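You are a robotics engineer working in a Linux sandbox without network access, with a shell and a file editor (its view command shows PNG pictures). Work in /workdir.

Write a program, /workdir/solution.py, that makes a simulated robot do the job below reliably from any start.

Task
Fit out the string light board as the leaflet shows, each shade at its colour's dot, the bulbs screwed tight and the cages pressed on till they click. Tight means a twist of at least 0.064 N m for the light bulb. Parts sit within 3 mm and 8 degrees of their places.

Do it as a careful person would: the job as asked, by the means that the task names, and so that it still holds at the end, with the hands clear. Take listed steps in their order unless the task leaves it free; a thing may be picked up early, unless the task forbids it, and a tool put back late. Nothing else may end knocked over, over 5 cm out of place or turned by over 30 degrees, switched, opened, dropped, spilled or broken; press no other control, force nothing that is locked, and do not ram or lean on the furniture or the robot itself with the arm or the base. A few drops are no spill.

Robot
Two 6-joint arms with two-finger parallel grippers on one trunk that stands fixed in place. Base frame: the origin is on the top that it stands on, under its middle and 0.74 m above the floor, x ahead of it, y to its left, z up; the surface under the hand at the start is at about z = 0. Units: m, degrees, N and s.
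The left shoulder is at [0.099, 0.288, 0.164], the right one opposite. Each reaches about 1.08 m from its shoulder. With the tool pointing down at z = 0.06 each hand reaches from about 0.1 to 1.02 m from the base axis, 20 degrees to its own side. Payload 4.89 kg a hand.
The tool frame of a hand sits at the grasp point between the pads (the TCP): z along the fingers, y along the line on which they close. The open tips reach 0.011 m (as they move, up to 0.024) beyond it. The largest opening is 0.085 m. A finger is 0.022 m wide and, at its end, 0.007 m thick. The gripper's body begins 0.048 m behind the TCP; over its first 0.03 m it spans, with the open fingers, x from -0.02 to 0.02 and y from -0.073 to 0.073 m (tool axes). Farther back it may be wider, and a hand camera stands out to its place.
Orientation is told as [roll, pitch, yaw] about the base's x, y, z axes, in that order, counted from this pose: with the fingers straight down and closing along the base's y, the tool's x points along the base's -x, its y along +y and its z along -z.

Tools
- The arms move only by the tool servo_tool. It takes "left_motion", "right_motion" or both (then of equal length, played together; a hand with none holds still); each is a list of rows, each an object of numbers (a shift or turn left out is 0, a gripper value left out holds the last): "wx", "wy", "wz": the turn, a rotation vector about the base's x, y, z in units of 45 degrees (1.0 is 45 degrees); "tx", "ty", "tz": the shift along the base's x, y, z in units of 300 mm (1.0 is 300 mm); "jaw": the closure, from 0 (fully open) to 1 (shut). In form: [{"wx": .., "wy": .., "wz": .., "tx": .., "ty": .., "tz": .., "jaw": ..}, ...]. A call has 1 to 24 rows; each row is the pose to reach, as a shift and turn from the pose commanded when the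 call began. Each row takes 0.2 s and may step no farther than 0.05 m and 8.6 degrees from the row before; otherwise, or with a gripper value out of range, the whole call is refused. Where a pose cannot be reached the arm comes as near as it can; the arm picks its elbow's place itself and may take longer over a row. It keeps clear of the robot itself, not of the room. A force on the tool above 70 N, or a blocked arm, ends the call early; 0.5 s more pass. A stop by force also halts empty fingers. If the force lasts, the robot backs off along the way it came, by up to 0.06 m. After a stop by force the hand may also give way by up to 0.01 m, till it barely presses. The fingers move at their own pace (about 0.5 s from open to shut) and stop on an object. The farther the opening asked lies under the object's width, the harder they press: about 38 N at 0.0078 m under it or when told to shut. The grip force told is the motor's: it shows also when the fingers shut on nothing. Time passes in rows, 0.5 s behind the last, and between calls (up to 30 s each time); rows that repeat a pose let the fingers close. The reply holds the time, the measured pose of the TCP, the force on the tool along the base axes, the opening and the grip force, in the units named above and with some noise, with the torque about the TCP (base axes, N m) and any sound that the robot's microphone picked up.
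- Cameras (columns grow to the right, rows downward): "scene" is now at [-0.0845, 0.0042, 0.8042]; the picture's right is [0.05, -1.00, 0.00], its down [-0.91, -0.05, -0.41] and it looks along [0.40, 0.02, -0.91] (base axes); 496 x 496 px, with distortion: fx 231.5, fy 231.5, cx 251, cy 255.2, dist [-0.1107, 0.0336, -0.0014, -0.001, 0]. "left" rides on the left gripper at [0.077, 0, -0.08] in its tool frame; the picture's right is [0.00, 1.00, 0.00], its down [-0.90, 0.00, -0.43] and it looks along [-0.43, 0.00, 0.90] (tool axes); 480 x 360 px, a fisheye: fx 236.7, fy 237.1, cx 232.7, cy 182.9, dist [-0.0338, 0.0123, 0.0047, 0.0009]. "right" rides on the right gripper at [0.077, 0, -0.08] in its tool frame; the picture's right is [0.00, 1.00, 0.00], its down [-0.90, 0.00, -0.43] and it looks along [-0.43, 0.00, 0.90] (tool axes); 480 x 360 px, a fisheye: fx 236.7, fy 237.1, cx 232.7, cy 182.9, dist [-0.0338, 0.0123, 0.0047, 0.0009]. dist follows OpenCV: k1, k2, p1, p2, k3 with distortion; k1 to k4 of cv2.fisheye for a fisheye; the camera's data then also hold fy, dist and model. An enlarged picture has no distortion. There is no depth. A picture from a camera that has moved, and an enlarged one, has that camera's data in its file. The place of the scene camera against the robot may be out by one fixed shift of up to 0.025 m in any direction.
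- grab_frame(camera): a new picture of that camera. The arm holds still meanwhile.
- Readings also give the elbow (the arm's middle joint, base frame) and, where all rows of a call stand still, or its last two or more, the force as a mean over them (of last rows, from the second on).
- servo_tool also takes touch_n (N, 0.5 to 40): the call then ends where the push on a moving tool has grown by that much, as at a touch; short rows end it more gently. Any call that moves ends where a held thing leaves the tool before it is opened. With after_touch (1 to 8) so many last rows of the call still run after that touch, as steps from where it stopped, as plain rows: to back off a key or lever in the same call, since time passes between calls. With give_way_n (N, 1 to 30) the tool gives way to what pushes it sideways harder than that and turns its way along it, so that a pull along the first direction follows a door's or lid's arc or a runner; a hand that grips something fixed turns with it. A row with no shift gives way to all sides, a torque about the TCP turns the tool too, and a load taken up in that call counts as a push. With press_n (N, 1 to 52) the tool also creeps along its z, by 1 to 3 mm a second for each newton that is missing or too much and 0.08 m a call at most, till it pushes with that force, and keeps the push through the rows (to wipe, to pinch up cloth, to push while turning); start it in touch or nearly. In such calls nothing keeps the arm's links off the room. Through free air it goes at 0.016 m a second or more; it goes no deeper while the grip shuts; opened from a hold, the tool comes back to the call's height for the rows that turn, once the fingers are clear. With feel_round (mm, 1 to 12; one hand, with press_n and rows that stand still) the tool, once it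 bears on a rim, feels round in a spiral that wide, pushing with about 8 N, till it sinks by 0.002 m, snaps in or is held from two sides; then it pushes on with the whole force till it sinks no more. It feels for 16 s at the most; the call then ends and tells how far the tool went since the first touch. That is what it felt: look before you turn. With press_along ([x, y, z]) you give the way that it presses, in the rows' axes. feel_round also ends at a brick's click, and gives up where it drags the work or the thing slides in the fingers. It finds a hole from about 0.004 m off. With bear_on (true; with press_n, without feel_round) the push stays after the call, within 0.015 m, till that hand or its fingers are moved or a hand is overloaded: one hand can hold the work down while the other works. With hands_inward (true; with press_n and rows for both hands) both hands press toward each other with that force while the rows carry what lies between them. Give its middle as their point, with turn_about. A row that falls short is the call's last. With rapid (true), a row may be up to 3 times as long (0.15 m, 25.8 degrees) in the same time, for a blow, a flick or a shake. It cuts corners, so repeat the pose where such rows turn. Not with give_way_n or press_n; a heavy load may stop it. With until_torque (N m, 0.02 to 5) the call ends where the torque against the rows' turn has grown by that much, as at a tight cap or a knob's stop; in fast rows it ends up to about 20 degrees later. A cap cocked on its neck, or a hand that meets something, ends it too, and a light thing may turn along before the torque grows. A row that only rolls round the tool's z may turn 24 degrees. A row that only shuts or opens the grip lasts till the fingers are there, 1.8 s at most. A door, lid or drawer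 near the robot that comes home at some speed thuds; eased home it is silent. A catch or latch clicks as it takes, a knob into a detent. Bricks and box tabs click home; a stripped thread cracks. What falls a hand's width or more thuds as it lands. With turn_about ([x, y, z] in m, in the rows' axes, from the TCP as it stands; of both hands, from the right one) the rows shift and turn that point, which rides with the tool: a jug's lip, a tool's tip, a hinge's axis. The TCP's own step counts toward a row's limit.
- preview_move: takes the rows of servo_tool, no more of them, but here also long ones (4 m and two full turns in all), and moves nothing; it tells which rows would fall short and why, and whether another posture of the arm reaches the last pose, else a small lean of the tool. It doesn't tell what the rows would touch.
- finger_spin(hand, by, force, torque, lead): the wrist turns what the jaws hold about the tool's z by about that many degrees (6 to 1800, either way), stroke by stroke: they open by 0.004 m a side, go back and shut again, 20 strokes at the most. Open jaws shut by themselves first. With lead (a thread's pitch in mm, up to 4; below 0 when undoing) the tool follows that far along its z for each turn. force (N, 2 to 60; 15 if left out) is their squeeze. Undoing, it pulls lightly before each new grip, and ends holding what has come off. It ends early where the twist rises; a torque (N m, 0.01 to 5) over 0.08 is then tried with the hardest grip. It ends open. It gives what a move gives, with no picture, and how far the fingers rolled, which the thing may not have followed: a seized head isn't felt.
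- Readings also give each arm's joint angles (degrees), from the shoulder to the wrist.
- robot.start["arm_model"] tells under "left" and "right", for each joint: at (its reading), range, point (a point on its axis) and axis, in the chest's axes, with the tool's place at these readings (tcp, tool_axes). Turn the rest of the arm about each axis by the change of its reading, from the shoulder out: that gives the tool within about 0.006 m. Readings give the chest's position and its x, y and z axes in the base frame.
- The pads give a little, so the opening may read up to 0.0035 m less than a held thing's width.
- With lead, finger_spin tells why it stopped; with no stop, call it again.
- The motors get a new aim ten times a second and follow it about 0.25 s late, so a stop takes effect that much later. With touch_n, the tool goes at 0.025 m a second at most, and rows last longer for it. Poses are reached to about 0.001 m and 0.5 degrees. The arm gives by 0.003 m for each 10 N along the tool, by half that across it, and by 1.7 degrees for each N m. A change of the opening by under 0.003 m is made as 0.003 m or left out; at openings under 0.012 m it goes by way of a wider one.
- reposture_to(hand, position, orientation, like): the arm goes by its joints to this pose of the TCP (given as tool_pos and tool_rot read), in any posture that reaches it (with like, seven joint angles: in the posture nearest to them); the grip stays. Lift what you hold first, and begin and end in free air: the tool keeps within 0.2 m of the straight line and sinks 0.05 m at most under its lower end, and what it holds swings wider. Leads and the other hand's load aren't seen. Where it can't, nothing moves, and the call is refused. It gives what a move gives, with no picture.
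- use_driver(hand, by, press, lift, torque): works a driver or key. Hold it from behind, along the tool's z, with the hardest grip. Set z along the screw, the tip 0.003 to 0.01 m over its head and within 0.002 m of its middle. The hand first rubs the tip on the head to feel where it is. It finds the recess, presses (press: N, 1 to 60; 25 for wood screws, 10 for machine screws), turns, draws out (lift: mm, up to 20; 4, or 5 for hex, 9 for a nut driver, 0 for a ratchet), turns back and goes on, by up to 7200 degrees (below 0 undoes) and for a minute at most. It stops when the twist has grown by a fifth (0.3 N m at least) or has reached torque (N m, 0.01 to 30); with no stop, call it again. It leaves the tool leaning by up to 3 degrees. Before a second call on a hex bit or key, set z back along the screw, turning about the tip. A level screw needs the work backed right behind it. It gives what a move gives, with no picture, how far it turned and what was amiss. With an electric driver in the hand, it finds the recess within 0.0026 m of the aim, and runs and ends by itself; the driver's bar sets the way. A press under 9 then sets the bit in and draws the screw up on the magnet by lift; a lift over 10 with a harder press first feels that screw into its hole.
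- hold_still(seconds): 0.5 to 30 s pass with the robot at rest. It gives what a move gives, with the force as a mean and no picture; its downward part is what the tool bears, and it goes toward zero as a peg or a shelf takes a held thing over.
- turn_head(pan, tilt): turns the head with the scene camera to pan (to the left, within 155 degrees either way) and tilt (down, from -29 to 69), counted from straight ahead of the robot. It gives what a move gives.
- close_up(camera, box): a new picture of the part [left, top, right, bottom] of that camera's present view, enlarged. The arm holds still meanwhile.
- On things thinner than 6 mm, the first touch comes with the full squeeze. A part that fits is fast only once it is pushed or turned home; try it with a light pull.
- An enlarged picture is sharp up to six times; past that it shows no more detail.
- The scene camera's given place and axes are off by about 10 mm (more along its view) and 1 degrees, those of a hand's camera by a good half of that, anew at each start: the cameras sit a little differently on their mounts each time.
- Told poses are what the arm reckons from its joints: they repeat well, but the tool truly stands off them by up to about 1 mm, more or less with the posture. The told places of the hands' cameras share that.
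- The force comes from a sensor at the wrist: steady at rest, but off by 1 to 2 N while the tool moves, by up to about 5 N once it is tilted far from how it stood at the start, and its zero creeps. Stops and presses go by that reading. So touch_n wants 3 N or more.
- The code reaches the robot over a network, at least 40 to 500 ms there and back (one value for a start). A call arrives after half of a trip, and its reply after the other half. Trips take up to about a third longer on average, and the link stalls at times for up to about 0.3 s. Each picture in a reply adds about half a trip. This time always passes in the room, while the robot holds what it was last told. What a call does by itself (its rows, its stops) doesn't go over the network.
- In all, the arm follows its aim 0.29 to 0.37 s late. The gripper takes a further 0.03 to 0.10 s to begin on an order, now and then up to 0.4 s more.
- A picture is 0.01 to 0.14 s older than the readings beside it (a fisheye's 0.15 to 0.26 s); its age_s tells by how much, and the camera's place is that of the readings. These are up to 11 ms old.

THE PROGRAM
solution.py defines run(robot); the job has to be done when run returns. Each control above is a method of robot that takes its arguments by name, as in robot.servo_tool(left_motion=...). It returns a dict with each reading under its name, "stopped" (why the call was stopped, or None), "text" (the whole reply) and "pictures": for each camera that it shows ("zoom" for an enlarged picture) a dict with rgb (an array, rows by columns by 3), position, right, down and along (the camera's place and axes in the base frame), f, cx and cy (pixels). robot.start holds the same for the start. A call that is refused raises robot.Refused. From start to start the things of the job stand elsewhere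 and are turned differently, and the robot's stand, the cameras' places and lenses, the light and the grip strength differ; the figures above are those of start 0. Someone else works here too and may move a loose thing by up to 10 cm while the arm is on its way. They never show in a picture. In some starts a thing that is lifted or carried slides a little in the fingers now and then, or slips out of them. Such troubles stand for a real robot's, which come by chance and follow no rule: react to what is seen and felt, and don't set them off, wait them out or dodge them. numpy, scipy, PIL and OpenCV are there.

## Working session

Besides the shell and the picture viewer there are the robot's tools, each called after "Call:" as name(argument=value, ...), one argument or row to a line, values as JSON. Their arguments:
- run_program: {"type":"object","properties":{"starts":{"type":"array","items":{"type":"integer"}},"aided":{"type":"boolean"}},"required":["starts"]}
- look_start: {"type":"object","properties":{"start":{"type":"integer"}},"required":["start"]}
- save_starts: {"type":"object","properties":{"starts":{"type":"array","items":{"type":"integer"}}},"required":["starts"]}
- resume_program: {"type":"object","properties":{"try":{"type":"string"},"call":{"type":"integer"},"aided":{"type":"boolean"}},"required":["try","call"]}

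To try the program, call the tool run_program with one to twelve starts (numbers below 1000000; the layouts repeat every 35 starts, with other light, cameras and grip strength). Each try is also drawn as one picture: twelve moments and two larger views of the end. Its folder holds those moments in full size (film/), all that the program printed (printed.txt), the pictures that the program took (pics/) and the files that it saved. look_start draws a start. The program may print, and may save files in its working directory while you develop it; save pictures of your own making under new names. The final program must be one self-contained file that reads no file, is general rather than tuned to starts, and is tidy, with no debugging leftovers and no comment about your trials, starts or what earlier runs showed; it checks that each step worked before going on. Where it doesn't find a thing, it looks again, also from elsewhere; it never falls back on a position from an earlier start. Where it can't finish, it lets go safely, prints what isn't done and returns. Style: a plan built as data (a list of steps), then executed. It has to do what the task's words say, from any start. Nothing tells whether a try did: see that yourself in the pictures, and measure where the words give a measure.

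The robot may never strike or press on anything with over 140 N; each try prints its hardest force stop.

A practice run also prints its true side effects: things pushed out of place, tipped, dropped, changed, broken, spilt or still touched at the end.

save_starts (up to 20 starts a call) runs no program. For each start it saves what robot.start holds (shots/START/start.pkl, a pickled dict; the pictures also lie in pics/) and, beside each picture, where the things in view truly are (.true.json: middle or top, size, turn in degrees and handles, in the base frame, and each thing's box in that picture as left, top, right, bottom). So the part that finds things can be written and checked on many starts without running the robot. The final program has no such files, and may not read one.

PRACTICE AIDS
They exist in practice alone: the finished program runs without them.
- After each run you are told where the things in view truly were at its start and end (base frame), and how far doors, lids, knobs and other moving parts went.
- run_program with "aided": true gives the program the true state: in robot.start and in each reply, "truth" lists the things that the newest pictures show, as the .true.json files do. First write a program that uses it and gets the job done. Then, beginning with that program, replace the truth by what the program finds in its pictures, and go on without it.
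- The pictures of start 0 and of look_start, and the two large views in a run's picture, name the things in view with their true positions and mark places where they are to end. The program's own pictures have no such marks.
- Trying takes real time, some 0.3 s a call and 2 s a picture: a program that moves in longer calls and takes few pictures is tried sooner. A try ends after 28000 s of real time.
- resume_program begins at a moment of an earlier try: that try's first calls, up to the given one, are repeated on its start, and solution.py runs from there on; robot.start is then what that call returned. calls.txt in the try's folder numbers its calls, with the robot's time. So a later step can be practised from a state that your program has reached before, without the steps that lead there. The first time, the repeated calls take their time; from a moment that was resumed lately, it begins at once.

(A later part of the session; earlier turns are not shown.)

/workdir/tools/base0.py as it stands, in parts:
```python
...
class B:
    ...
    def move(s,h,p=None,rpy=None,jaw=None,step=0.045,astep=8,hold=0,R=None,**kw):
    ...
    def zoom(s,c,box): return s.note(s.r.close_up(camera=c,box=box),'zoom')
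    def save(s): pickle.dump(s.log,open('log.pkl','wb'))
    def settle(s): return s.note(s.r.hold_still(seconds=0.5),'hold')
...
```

View /tmp/m.png

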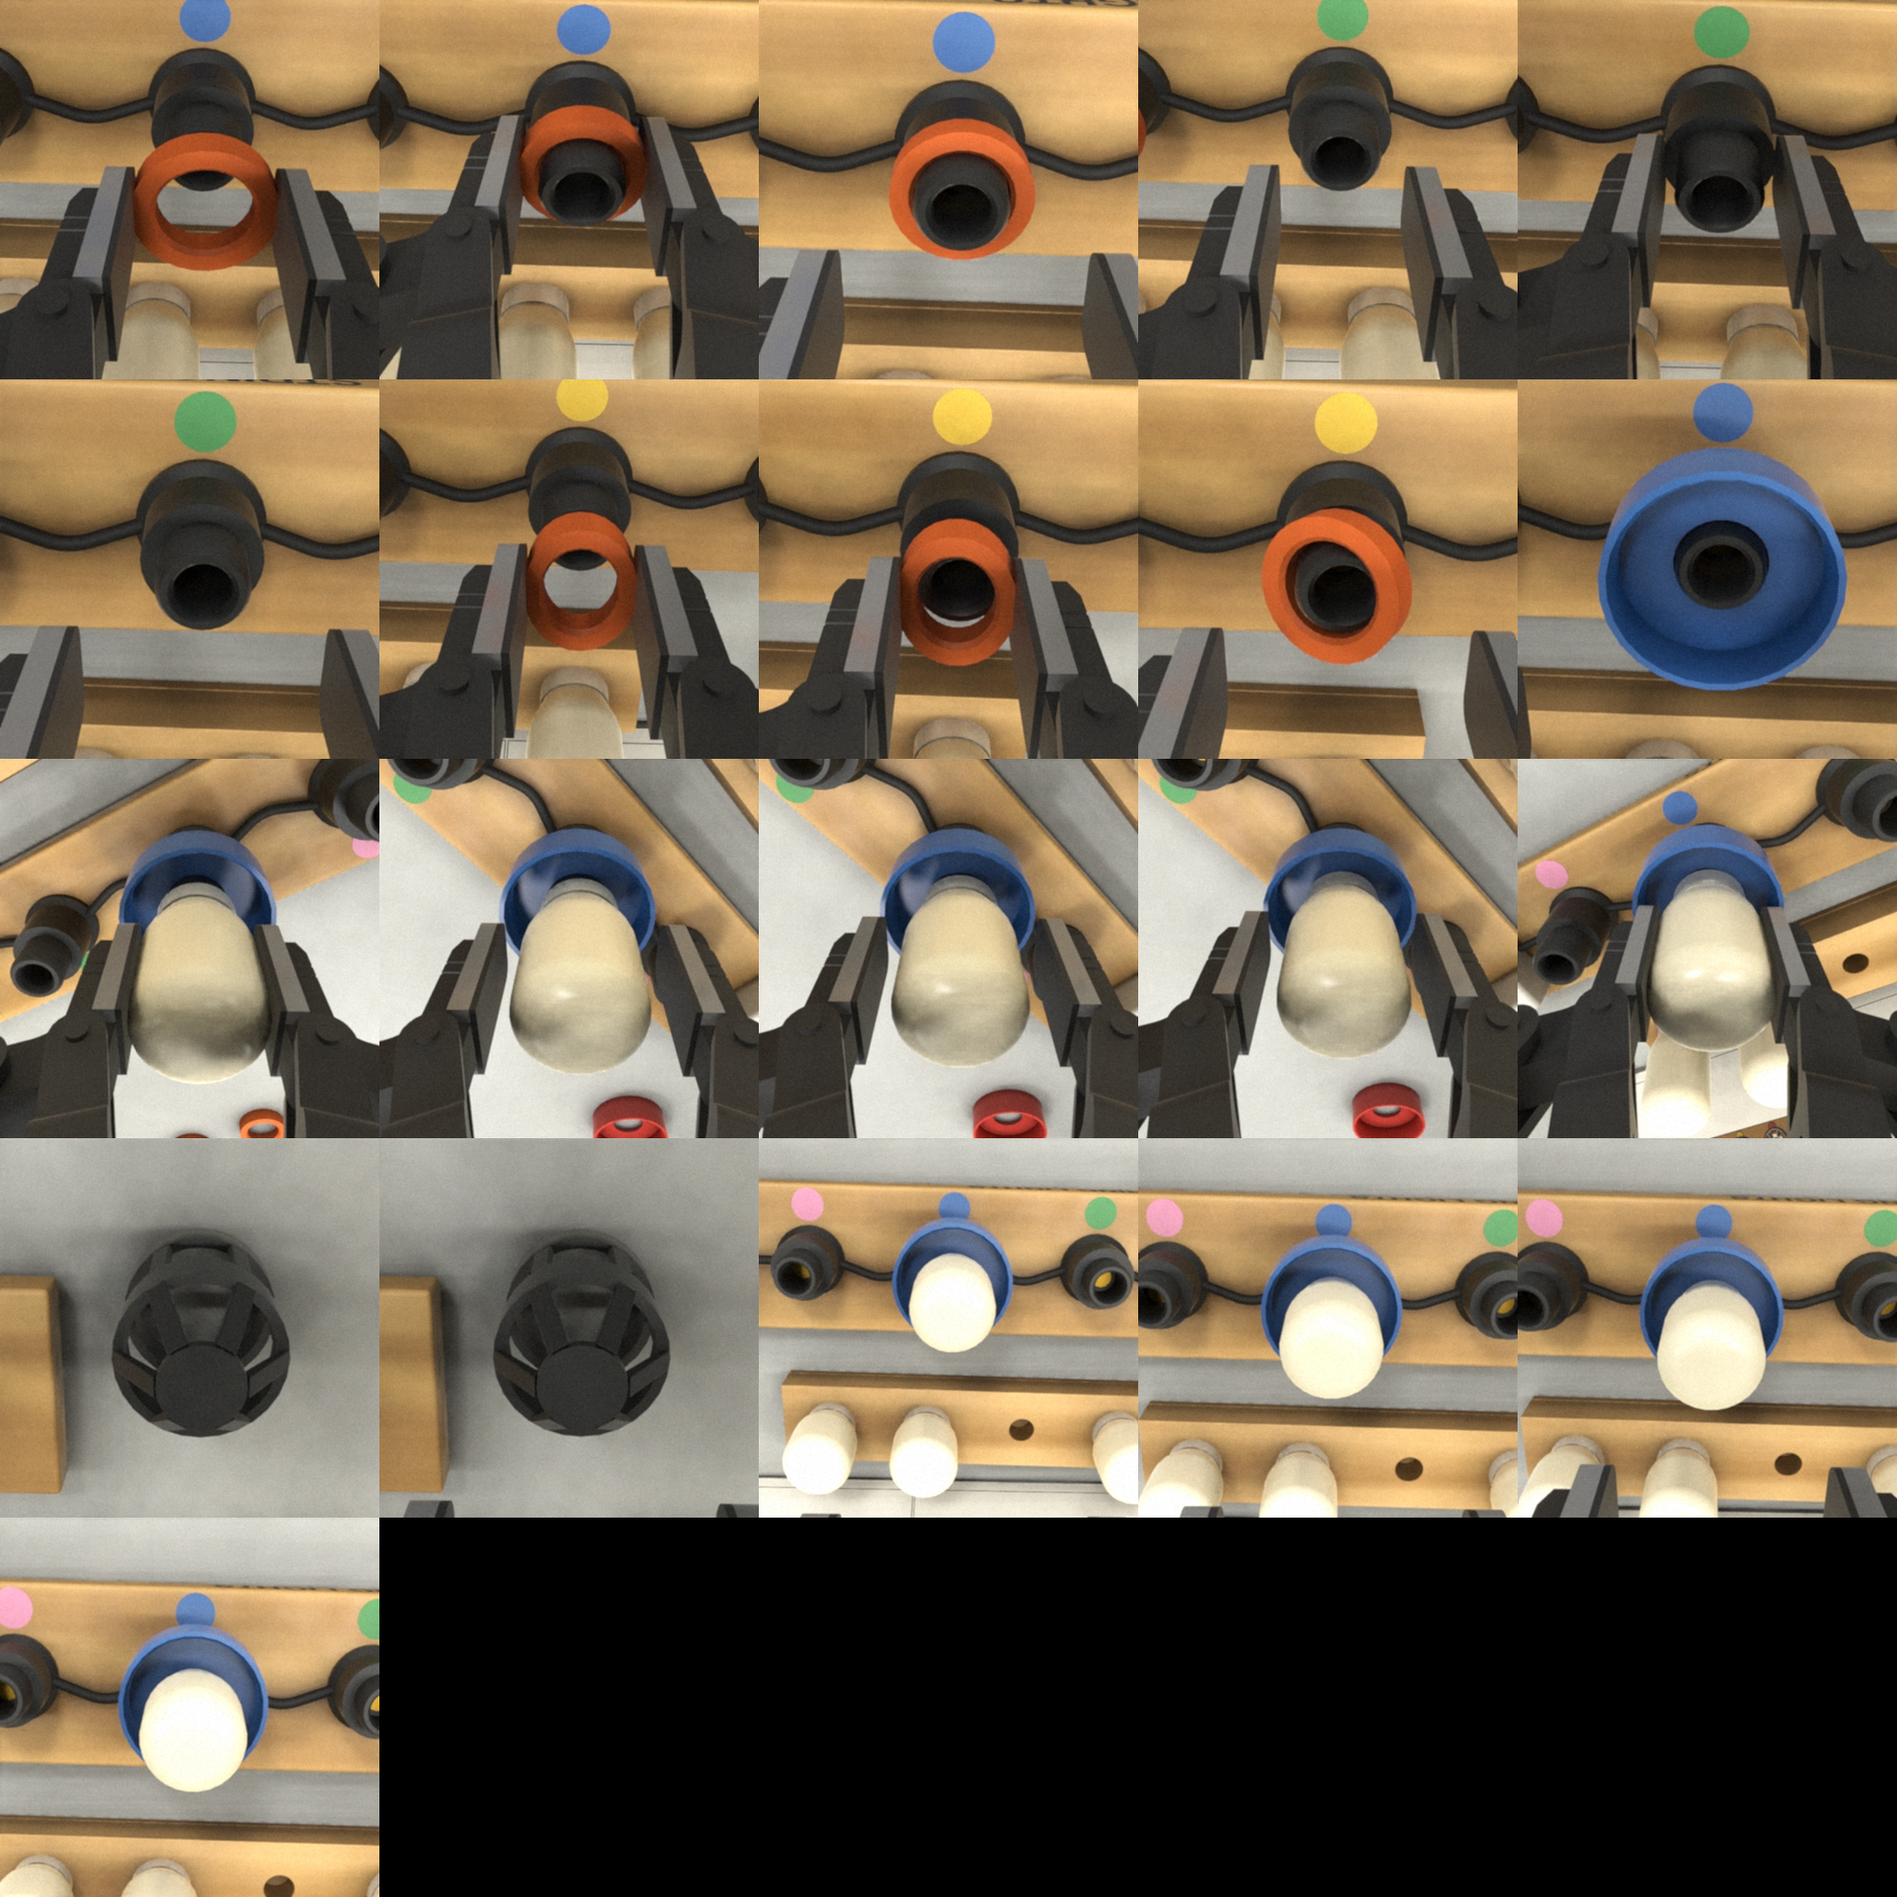

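```bash
cd /workdir; ls; ls runs; cat tools/base0.py; cat dev/cal0.py | head -120; ls /tmp/m2.png
```

```text
dev
pics
runs
shots
solution.py
start0
tools
002_start1
003_start0
004_start0
005_start0
006_start0
006_start14
006_start2
006_start6
007_start0
008_start0
008_start2
import numpy as np, time, pickle
KNOWN=('t','chest position','chest axes','head pan, tilt')
from scipy.spatial.transform import Rotation as Rot
R0=np.diag([-1.,1,-1])
def rpy2R(rpy): return Rot.from_euler('xyz',rpy,degrees=True).as_matrix()@R0
class B:
    def __init__(s,robot):
        s.r=robot; s.last=robot.start; s.cmd={h:(np.array(robot.start[h+'_tool_pos']),rpy2R(robot.start[h+'_tool_rot'])) for h in('left','right')}
        s.log=[]
    def note(s,r,tag):
        s.last=r
        s.log.append((tag,{k:v for k,v in r.items()}))
        return r
    def move(s,h,p=None,rpy=None,jaw=None,step=0.045,astep=8,hold=0,R=None,**kw):
        p0,Ra=s.cmd[h]
        p=p0 if p is None else np.array(p,float)
        Rb=R if R is not None else (Ra if rpy is None else rpy2R(rpy))
        rv=Rot.from_matrix(Rb@Ra.T).as_rotvec()
        n=max(1,int(np.ceil(max(np.linalg.norm(p-p0)/step,np.degrees(np.linalg.norm(rv))/astep))))
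        fr=[(i+1)/n for i in range(n)]+[1]*hold
        f0=0
        while fr:
            ch,fr=fr[:24],fr[24:]
            rows=[]
            for f in ch:
                d=(p-p0)*(f-f0)/0.3; w=np.degrees(rv)*(f-f0)/45
                row=dict(tx=d[0],ty=d[1],tz=d[2],wx=w[0],wy=w[1],wz=w[2])
                if jaw is not None: row['jaw']=jaw
                rows.append({k:float(v) for k,v in row.items()})
            f0=ch[-1]
            t=time.time()
            r=s.note(s.r.servo_tool(**{h+'_motion':rows},**kw),'move')
            print('move',h,np.round(p,4),'->',r[h+'_tool_pos'],r[h+'_tool_rot'],'F',r[h+'_wrist_force'],'T',r[h+'_wrist_torque'],'w',r[h+'_grip_width'],r[h+'_gripper_force'],(r['stopped'] or '')[:70],[l for l in r['text'].split('\n') if ':' not in l or l.split(':')[0] not in KNOWN and not l.startswith(('left','right','stop'))],'t',r['t'])
            if r['stopped']:
                pass
                s.cmd[h]=(np.array(r[h+'_tool_pos']),rpy2R(r[h+'_tool_rot'])); return r
        s.cmd[h]=(p,Rb)
        return r
    def grab(s,c): return s.note(s.r.grab_frame(camera=c),'grab')
    def zoom(s,c,box): return s.note(s.r.close_up(camera=c,box=box),'zoom')
    def save(s): pickle.dump(s.log,open('log.pkl','wb'))
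    def settle(s): return s.note(s.r.hold_still(seconds=0.5),'hold')
    def zoom_at(s,h,P,size):
        p,R=np.array(s.last[h+'_tool_pos']),rpy2R(s.last[h+'_tool_rot'])
        c=s.r.start['pictures'][h]; Rs=rpy2R(s.r.start[h+'_tool_rot']); ps=np.array(s.r.start[h+'_tool_pos'])
        cp=p+R@Rs.T@(c['position']-ps); A=np.array([c['right'],c['down'],c['along']])@Rs@R.T
        v=A@(np.array(P)-cp); th=np.arctan2(np.hypot(v[0],v[1]),v[2]); k=c['dist']
        td=th*(1+k[0]*th**2+k[1]*th**4+k[2]*th**6+k[3]*th**8); u=np.array([c['cx'],c['cy']])+c['f']*td*v[:2]/max(1e-9,np.hypot(v[0],v[1]))
        w=c['f']*size/np.linalg.norm(v)/2
        box=[int(max(0,u[0]-w)),int(max(0,u[1]-w)),int(min(480,u[0]+w)),int(min(360,u[1]+w))]
        r=s.r.close_up(camera=h,box=box); s.log.append(('zoom',dict(r,tool=(p,R)))); print('zoom',box,r['text'])
        return r
import pickle,sys,numpy as np,cv2
from scipy.spatial.transform import Rotation as Rot
from scipy.optimize import least_squares
from scipy.ndimage import map_coordinates, gaussian_filter
np.set_printoptions(precision=4,suppress=True,linewidth=150)
def proj(c,P,d=np.zeros(6)):
    A=np.array([c['right'],c['down'],c['along']]); 
    v=(P-c['position'])@A.T
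    v=(v-d[:3])@Rot.from_rotvec(d[3:]).as_matrix()
    r=np.hypot(v[...,0],v[...,1])
    if c.get('model')=='fisheye':
        th=np.arctan2(r,v[...,2]);k=c['dist'];s=th*(1+k[0]*th**2+k[1]*th**4+k[2]*th**6+k[3]*th**8)/np.maximum(r,1e-9)
    else: s=1/v[...,2]
    return np.stack([c['cx']+c['f']*s*v[...,0],c['cy']+c.get('fy',c['f'])*s*v[...,1]],-1)
if __name__=='__main__':
  for s in (0,2,14,6):
    L=pickle.load(open(f'runs/006_start{s}/log.pkl','rb'))
    bd=[t for t in L[0][1]['truth'] if t['name']=='light board'][0]
    def dots(q):
        a=q[2]; u=np.array([np.cos(a),np.sin(a),0]); n=np.array([-u[1],u[0],0])
        return np.array([q[0],q[1],q[3]])+np.outer(np.arange(-2,3)*q[4],u)
    for h in('left','right'):
        V=[r['pictures'][h] for t,r in L if t=='grab' and h in r['pictures']]
        q0=np.array([bd['centre'][0]-0.03,bd['centre'][1]+0.02,np.radians(bd['yaw']),0.016,0.075])
        hue=[0,25,68,110,165]
        obs=[]
        for i,c in enumerate(V):
            hsv=cv2.cvtColor(cv2.GaussianBlur(c['rgb'],(0,0),0.7),cv2.COLOR_RGB2HSV).astype(int)
            U=proj(c,dots(q0))
            for j in (0,2,3,4):
                dh=np.abs((hsv[...,0]-hue[j]+90)%180-90)
                m=(dh<(7 if j==0 else 18 if j<4 else 10))&(hsv[...,1]>60)&(hsv[...,2]>70)
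                n,lab,st,ce=cv2.connectedComponentsWithStats(m.astype(np.uint8))
                best=[k for k in range(1,n) if st[k,4]>25 and np.linalg.norm(ce[k]-U[j])<22 and st[k,4]>0.6*st[k,2]*st[k,3]]
                if best: obs.append((i,j,ce[max(best,key=lambda k:st[k,4])]))
        def res(x):
            D=dots(x[6:]); return np.concatenate([proj(V[i],D[j],x[:6])-u for i,j,u in obs])
        x=least_squares(res,np.r_[np.zeros(6),q0],loss='soft_l1',f_scale=0.5,x_scale=0.01).x
        # edge refinement
        ang=np.arange(24)*np.pi/12; circ=np.stack([np.cos(ang),np.sin(ang),0*ang],1)
        x=np.r_[x,0.008]
        for it in range(3):
            E=[]
            for i,c in enumerate(V):
                im=gaussian_filter(c['rgb'].astype(float),(0.6,0.6,0))
                for j,D in enumerate(dots(x[6:])):
                    u=proj(c,D+circ*x[11],x[:6]); t=np.roll(u,-1,0)-np.roll(u,1,0); n=np.stack([t[:,1],-t[:,0]],1); n/=np.linalg.norm(n,axis=1)[:,None]
                    if (u<3).any() or (u>[476,356]).any(): continue
                    o=np.arange(-3,3.01,0.25); pts=u[:,None]+o[None,:,None]*n[:,None]
                    pr=np.stack([map_coordinates(im[...,k],[pts[...,1],pts[...,0]],order=1) for k in range(3)],-1)
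                    g=np.linalg.norm(pr[:,4:]-pr[:,:-4],axis=-1); oo=o[2:-2]
                    w=np.maximum(g-0.6*g.max(1,keepdims=True),0); e=(w*oo).sum(1)/w.sum(1)
                    ok=(g.max(1)>8)&(pr.min(1).max(-1)>60)
                    if ok.sum()>14: E.append((i,j,circ[ok],(u+e[:,None]*n)[ok],n[ok]))
            def res2(x):
                D=dots(x[6:]); return np.concatenate([((proj(V[i],D[j]+cc*x[11],x[:6])-u)*n).sum(1) for i,j,cc,u,n in E])
            R=least_squares(res2,x,loss='soft_l1',f_scale=0.3,x_scale=0.01); x=R.x
        print(s,h,len(E),'d mm',x[:3]*1e3,'deg',np.degrees(x[3:6]),'board',x[6:8]-bd['centre'][:2],np.degrees(x[8]).round(2),x[9:],'mad',np.median(abs(R.fun)).round(2))
        if s==0:
          for i in range(len(V)):
            Ei=[e for e in E if e[0]==i]
            f=lambda t:np.concatenate([((proj(V[i],dots(x[6:])[j]+cc*x[11]+[t[0],t[1],0],x[:6])-u)*n).sum(1) for _,j,cc,u,n in Ei])
            if Ei: r=least_squares(f,[0,0],x_scale=0.01,loss='soft_l1',f_scale=0.3); print('    ',i,len(Ei),r.x*1e3,np.median(abs(r.fun)).round(2))
/tmp/m2.png
```

View /tmp/m2.png

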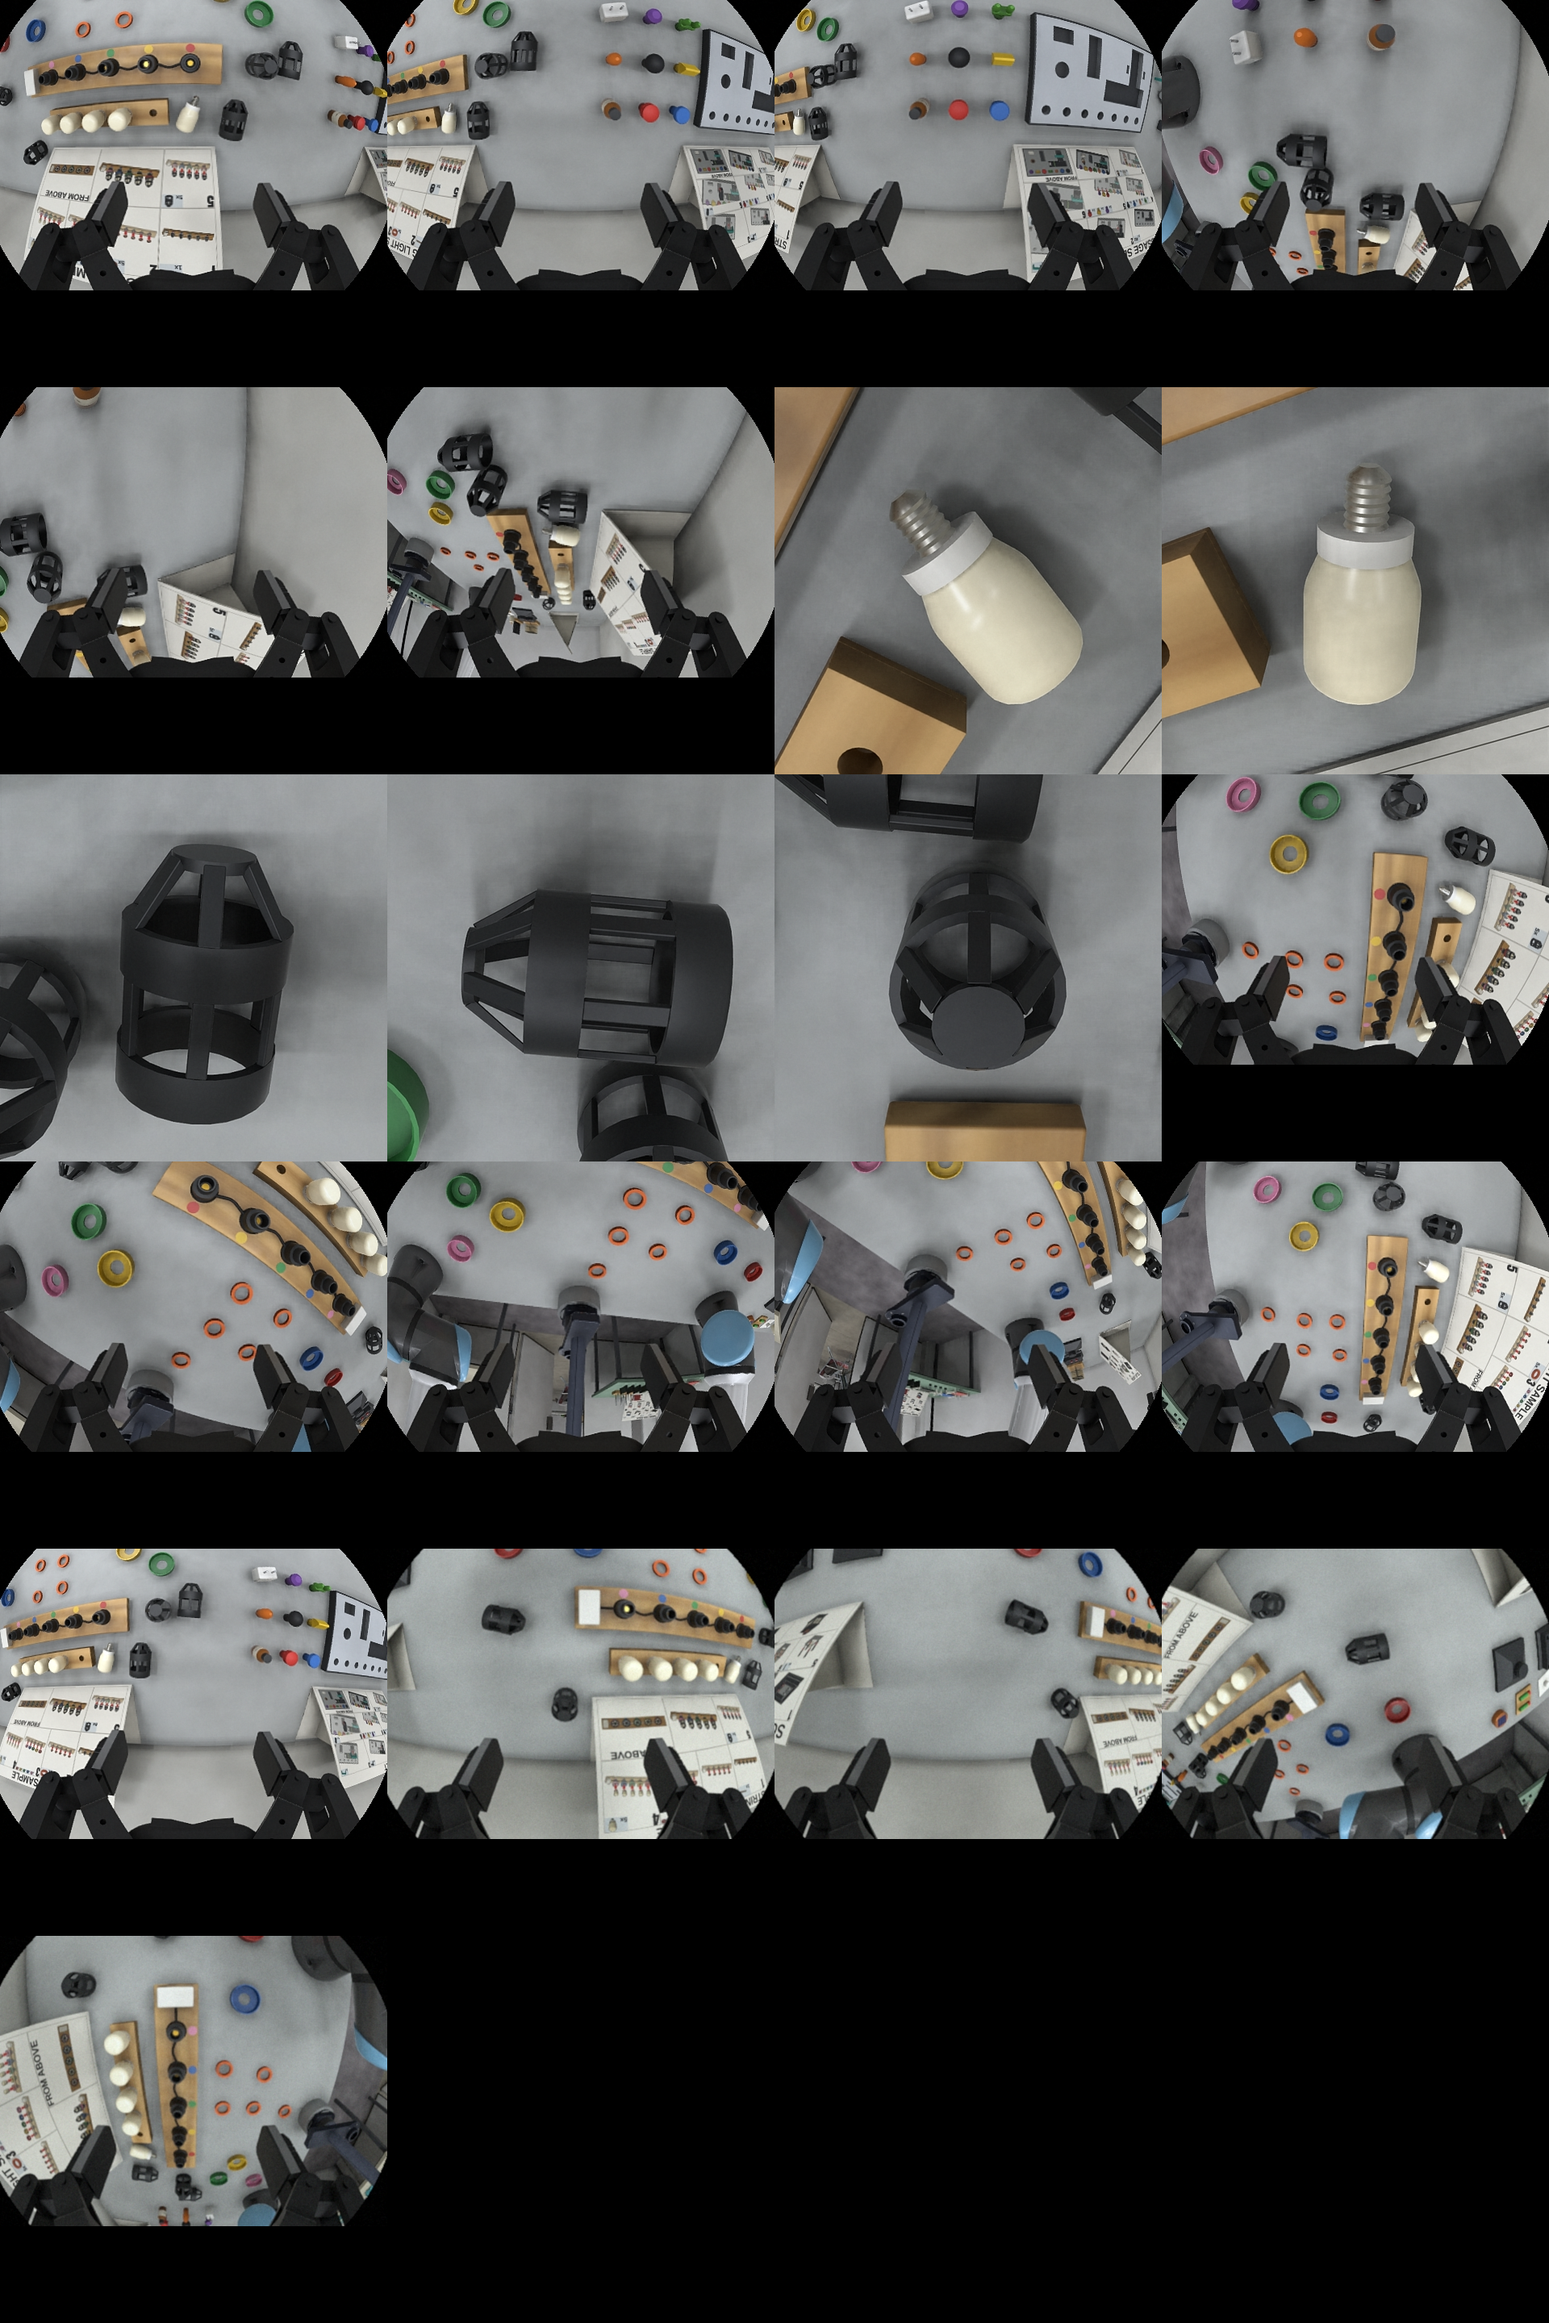

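```bash
cd /workdir; sed -n '50,200p' solution.py; cat runs/008_start0/calls.txt | tail -60; cat dev/prof.py
```

```text
        box=[int(max(0,u[0]-w)),int(max(0,u[1]-w)),int(min(480,u[0]+w)),int(min(360,u[1]+w))]
        r=s.r.close_up(camera=h,box=box); s.log.append(('zoom',dict(r,tool=(p,R)))); print('zoom',box,r['text'])
        return r
import sys
def run(robot):
    sys.stdout=open('log.txt','w')
    try: (go if robot.start['left_tool_pos'][0]==0.529 else look)(robot)
    finally: sys.stdout.flush()
def look(robot):
    b=B(robot)
    b.move('left',[0.55,0.17,0.36]); b.move('right',[0.55,-0.25,0.36]); b.move('right',[0.45,-0.5,0.36])
    h='left'
    def shot(p,rpy,at=None,size=0.1):
        b.move(h,p,rpy); b.settle()
        if at is None: b.grab(h)
        else: b.zoom_at(h,at,size)
    shot([0.45,0.1,0.3],[0,0,0]); shot([0.45,0.4,0.3],[0,0,0]); shot([0.45,0.55,0.3],[0,0,0])
    shot([0.42,0.35,0.2],[0,0,-90]);shot([0.5,0.3,0.2],[30,0,-90]); shot([0.5,0.3,0.2],[0,-30,-90])
    shot([0.469,0.101,0.14],[0,0,-60],[0.469,0.101,0.019],0.11)
    shot([0.469,0.101,0.1],[0,0,-20],[0.469,0.101,0.019],0.11)
    shot([0.343,0.301,0.13],[0,0,0],[0.343,0.301,0.025],0.11)
    shot([0.343,0.301,0.13],[0,0,-90],[0.343,0.301,0.025],0.11)
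    shot([0.365,0.235,0.13],[0,0,-90],[0.365,0.235,0.04],0.11)
    shot([0.3,0.1,0.2],[0,0,-90]); shot([0.25,0.05,0.2],[0,0,-150]); shot([0.25,0.05,0.25],[0,-30,-170]);shot([0.2,0.1,0.3],[0,-30,-130])
    shot([0.3,0.1,0.3],[0,0,-90]); shot([0.45,0.3,0.36],[0,0,0]); b.move(h,[0.45,0.5,0.36])
    h='right'
    shot([0.45,-0.3,0.3],[0,0,0]); shot([0.45,-0.55,0.3],[0,0,0]); shot([0.4,-0.4,0.3],[0,0,150]); shot([0.35,-0.2,0.3],[0,0,90])
    b.save()
def go(robot):
    b=B(robot); h='right'
    def T(*n): print('   TRUTH',[(t['name'],t['centre'],t['tilt'],t['yaw']) for t in b.last['truth'] if t['name'] in n and t['centre'][2]>0.045])
    def txt(r): print('   TXT',[l for l in r['text'].split('\n') if not any(l.startswith(k) for k in('left','right_j','right_e','chest','head','right joints'))])
    a=np.radians(-91.24); u=np.array([np.cos(a),np.sin(a),0]); n=np.array([-u[1],u[0],0])
    S=np.array([0.338-0.0298,0.057+0.0139,0])+0.078*u+0.030*n
    Z=np.array([0,0,1.])
    b.move('left',[0.529,0.418,0.36]); b.move('left',[0.4,0.6,0.4])
    b.move(h,[0.4,-0.1,0.3]); 
    for P,j,k in (([0.233,0.1015,0],0.6,0),([0.199,0.1735,0],0.64,1),([0.14,-0.0035,0],0.7,2)):
        P=np.array(P); Q=S-0.078*k*u
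        b.move(h,P+0.1*Z,[0,0,0] if k<2 else [0,0,90],jaw=0.4); b.move(h,P+0.0245*Z,step=0.015)
        b.move(h,jaw=j,hold=3); 
        b.move(h,P+0.1*Z,step=0.015); b.move(h,Q+0.1*Z,[0,0,0],step=0.02); b.settle(); b.zoom_at(h,Q+0.07*Z,0.09)
        b.move(h,Q+0.06*Z,touch_n=4,step=0.005); b.settle(); b.zoom_at(h,Q+0.05*Z,0.09); T('sealing ring')
        b.move(h,jaw=0.45,hold=3); b.move(h,Q+0.11*Z); b.settle(); b.zoom_at(h,Q+0.05*Z,0.09); T('sealing ring')
    P=np.array([0.218,-0.0535,0])
    b.move(h,P+0.11*Z,jaw=0.1); b.move(h,P+0.023*Z,step=0.015); b.move(h,jaw=0.38,hold=3)
    b.move(h,P+0.11*Z); b.move(h,S+0.1*Z)
    b.move(h,S+0.065*Z,touch_n=5,step=0.005)
    b.move(h,jaw=0.2,hold=3); b.move(h,S+0.13*Z); b.settle(); b.zoom_at(h,S+0.06*Z,0.09); T('blue shade')
    P=np.array([0.4365,0.0325,0])
    b.move(h,S+0.15*Z,jaw=0.35); b.move(h,P+0.15*Z,[0,0,0]); b.move(h,P+0.12*Z,[0,0,90])
    b.move(h,P+0.066*Z,step=0.015); b.move(h,jaw=0.61,hold=3)
    b.move(h,P+0.16*Z,step=0.02); b.move(h,S+0.16*Z,[0,0,90]); b.move(h,S+0.13*Z,[0,0,150]); 
    b.move(h,S+0.095*Z,touch_n=5,step=0.005); b.settle(); b.zoom_at(h,S+0.08*Z,0.11); T('light bulb')
    def roll(deg,per,lead=0,**kw):
        n=int(np.ceil(abs(deg)/per))
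        rows=[dict(wz=-deg*(i+1)/n/45,tz=-lead*deg/360*(i+1)/n/0.3) for i in range(n)]
        r=b.note(robot.servo_tool(right_motion=rows,**kw),'roll'); txt(r)
        b.cmd[h]=(np.array(r[h+'_tool_pos']),rpy2R(r[h+'_tool_rot']))
    for i in range(3):
        roll(300,24,0.003,until_torque=0.08); b.move(h,jaw=0.42,hold=1); b.zoom_at(h,S+0.08*Z,0.11); T('light bulb')
        roll(-300,24); b.move(h,jaw=0.61,hold=2)
    roll(120,6,0.003,until_torque=0.06)
    for i in range(40):
        roll(4,2,0.003); 
        if abs(b.last['right_wrist_torque'][2])>0.12: break
    b.zoom_at(h,S+0.08*Z,0.11); T('light bulb')
    b.move(h,jaw=0.42,hold=1); b.move(h,S+0.19*Z); b.move(h,S+0.19*Z,[0,0,0])
    P=np.array([0.315,0.3345,0])
    b.move(h,P+0.19*Z,jaw=0.15); b.move(h,P+0.13*Z); b.settle(); b.zoom_at(h,P+0.04*Z,0.11)
    b.move(h,P+0.056*Z,step=0.015); b.move(h,jaw=0.47,hold=3); b.zoom_at(h,P+0.04*Z,0.11)
    b.move(h,P+0.19*Z,step=0.025); b.move(h,S+0.19*Z,step=0.03); b.settle(); b.zoom_at(h,S+0.15*Z,0.13)
    b.move(h,S+0.135*Z,step=0.01);b.settle(); b.zoom_at(h,S+0.1*Z,0.13)
    b.move(h,S+0.10*Z,touch_n=5,step=0.005); b.settle(); b.zoom_at(h,S+0.09*Z,0.13); T('bulb cage')
    for i in range(12):
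        b.move(h,b.cmd[h][0]-0.001*Z); 
        if b.last['right_wrist_force'][2]>40: break
    b.move(h,jaw=0.2,hold=2); b.move(h,S+0.19*Z); b.settle(); b.zoom_at(h,S+0.09*Z,0.13); T('bulb cage')
    b.save()
79 123.0 s close_up
80 126.4 s servo_tool
81 128.1 s servo_tool
82 133.3 s servo_tool
83 134.4 s servo_tool
84 135.5 s servo_tool
85 136.6 s servo_tool
86 137.7 s servo_tool
87 138.9 s servo_tool
88 140.0 s servo_tool
89 141.1 s servo_tool
90 142.2 s servo_tool
91 143.3 s servo_tool
92 144.4 s servo_tool
93 145.6 s servo_tool
94 146.7 s servo_tool
95 147.9 s servo_tool
96 149.8 s servo_tool
97 150.9 s servo_tool
98 152.0 s servo_tool
99 153.1 s servo_tool
100 154.3 s servo_tool
101 155.4 s servo_tool
102 155.5 s close_up
103 157.7 s servo_tool
104 159.0 s servo_tool
105 160.5 s servo_tool
106 162.8 s servo_tool
107 164.0 s servo_tool
108 165.1 s hold_still
109 165.2 s close_up
110 166.2 s servo_tool
111 167.9 s servo_tool
112 168.0 s close_up
113 170.0 s servo_tool
114 173.1 s servo_tool
115 174.2 s hold_still
116 174.4 s close_up
117 176.3 s servo_tool
118 177.5 s hold_still
119 177.6 s close_up
120 180.0 s servo_tool
121 181.1 s hold_still
122 181.2 s close_up
123 182.2 s servo_tool
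124 183.1 s servo_tool
125 184.1 s servo_tool
126 185.0 s servo_tool
127 185.9 s servo_tool
128 186.8 s servo_tool
129 187.8 s servo_tool
130 188.7 s servo_tool
131 189.6 s servo_tool
132 190.5 s servo_tool
133 191.4 s servo_tool
134 192.3 s servo_tool
135 193.9 s servo_tool
136 195.2 s servo_tool
137 196.3 s hold_still
138 196.4 s close_up
import sys; sys.path.insert(0,'dev')
from cal0 import *
from PIL import Image,ImageDraw
def section(c,d,O,ax,rr,zz,k=8):
    ax=np.array(ax,float); O=np.array(O,float)
    side=np.cross(ax,O-c['position']); side/=np.linalg.norm(side)
    r=np.arange(-rr*k,rr*k)/k; z=np.arange(zz[1]*k,zz[0]*k,-1)/k
    P=O+r[None,:,None]*side*1e-3+z[:,None,None]*ax*1e-3
    u=proj(c,P,d).astype(np.float32)
    im=cv2.remap((255*(c['rgb']/255.)**0.6).astype(np.uint8),u[...,0],u[...,1],cv2.INTER_CUBIC)
    im=Image.fromarray(im); D=ImageDraw.Draw(im)
    for v in range(-rr,rr+1,5): D.line([((v+rr)*k,0),((v+rr)*k,im.height)],fill=(0,255,255) if v%10==0 else (0,120,120)); D.text(((v+rr)*k+2,0),str(v),fill=(255,0,0))
    for v in range(zz[0],zz[1]+1,5): D.line([(0,(zz[1]-v)*k),(im.width,(zz[1]-v)*k)],fill=(0,255,255) if v%10==0 else (0,120,120)); D.text((0,(zz[1]-v)*k),str(v),fill=(255,0,0))
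    return im
def cat(ims,out):
    W=Image.new('RGB',(sum(m.width for m in ims),max(m.height for m in ims))); x=0
    for m in ims: W.paste(m,(x,0)); x+=m.width
    W.save(out)
if __name__=='__main__':
    L=pickle.load(open('runs/005_start0/log.pkl','rb'))
    Z=[r['pictures']['zoom'] for t,r in L if t=='zoom']
    d=np.r_[np.array([-3.3312,-0.4438,2.3172])*1e-3,np.radians([0.2111,0.2955,-0.7252])]
    a=np.radians(-91.24); u=np.array([np.cos(a),np.sin(a),0]); n=np.array([-u[1],u[0],0])
    dot=np.array([0.338-0.0298,0.057+0.0139,0])+0.078*u
    S=dot+0.029*n
    im=(255*(Z[0]['rgb']/255.)**0.6).astype(np.uint8)
    g=np.arange(-40*8,40*8)/8e3
    out=[]
    for z in (0.0205,0.061):
        P=S+g[:,None,None]*n-g[None,:,None]*u+[0,0,z]
        uu=proj(Z[0],P,d).astype(np.float32); m=Image.fromarray(cv2.remap(im,uu[...,0],uu[...,1],cv2.INTER_CUBIC)); D=ImageDraw.Draw(m)
        for v in range(0,80,5): D.line([(v*8,0),(v*8,640)],fill=(0,150,150)); D.line([(0,v*8),(640,v*8)],fill=(0,150,150)); D.text((v*8,0),str(v-40),fill=(255,0,0)); D.text((0,v*8),str(v-40),fill=(255,0,0))
        out.append(m)
    cat(out,'/tmp/a.png')
    cat([section(Z[5],d,S,[0,0,1],25,(10,70),12),section(Z[3],d,S,[0,0,1],25,(10,70),12),section(Z[4],d,[0.4365,0.0325,0],[0,0,1],25,(10,90),12)],'/tmp/m.png')
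```

View /workdir/start0/pics/000_scene.png

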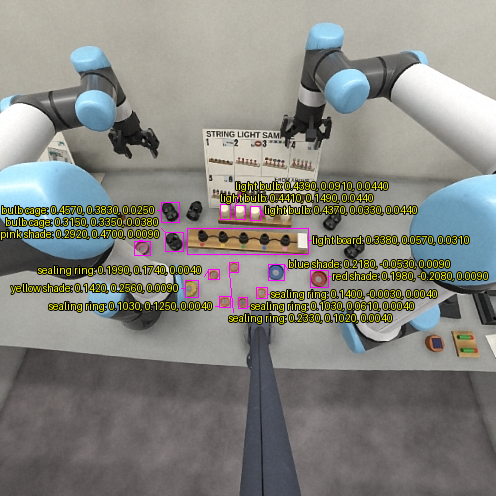

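```bash
cd /workdir; cp solution.py dev/exp008.py; cat tools/base0.py > solution.py; cat >> solution.py <<'EOF'
import sys
def run(robot):
    sys.stdout=open('log.txt','w')
    try: go(robot)
    finally: sys.stdout.flush()
def go(robot):
    b=B(robot); h='left'
    def T(*n): print('   TRUTH',[(t['name'],t['centre'],t['tilt'],t['yaw']) for t in b.last['truth'] if t['name'] in n and (t['centre'][2]>0.045 or t['name']=='light board')])
    def pic(box=[120,40,360,280]):
        b.settle(); b.zoom(h,box); T('bulb cage','light board','blue shade','light bulb')
    Z=np.array([0,0,1.])
    S=np.array([0.3365,-0.0077,0])
    b.move('right',[0.4,-0.1,0.3]); b.move('right',[0.4,-0.45,0.3])
    b.move(h,[0.4,0.4,0.3]); 
    P=np.array([0.315,0.3345,0])
    b.move(h,P+0.19*Z,jaw=0.15); b.move(h,P+0.13*Z); pic()
    b.move(h,P+0.060*Z,step=0.015); b.move(h,jaw=0.47,hold=3); pic()
    b.move(h,P+0.19*Z,step=0.025); b.move(h,S+0.19*Z,step=0.03); pic()
    b.move(h,S+0.145*Z,step=0.01); pic()
    b.move(h,S+0.10*Z,touch_n=5,step=0.005); pic()
    for i in range(16):
        r=b.move(h,b.cmd[h][0]-0.001*Z); 
        if b.last[h+'_wrist_force'][2]>45: break
    pic()
    b.move(h,jaw=0.2,hold=2); b.move(h,S+0.19*Z); pic()
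    b.save()
EOF
```

```text
(no output)
```

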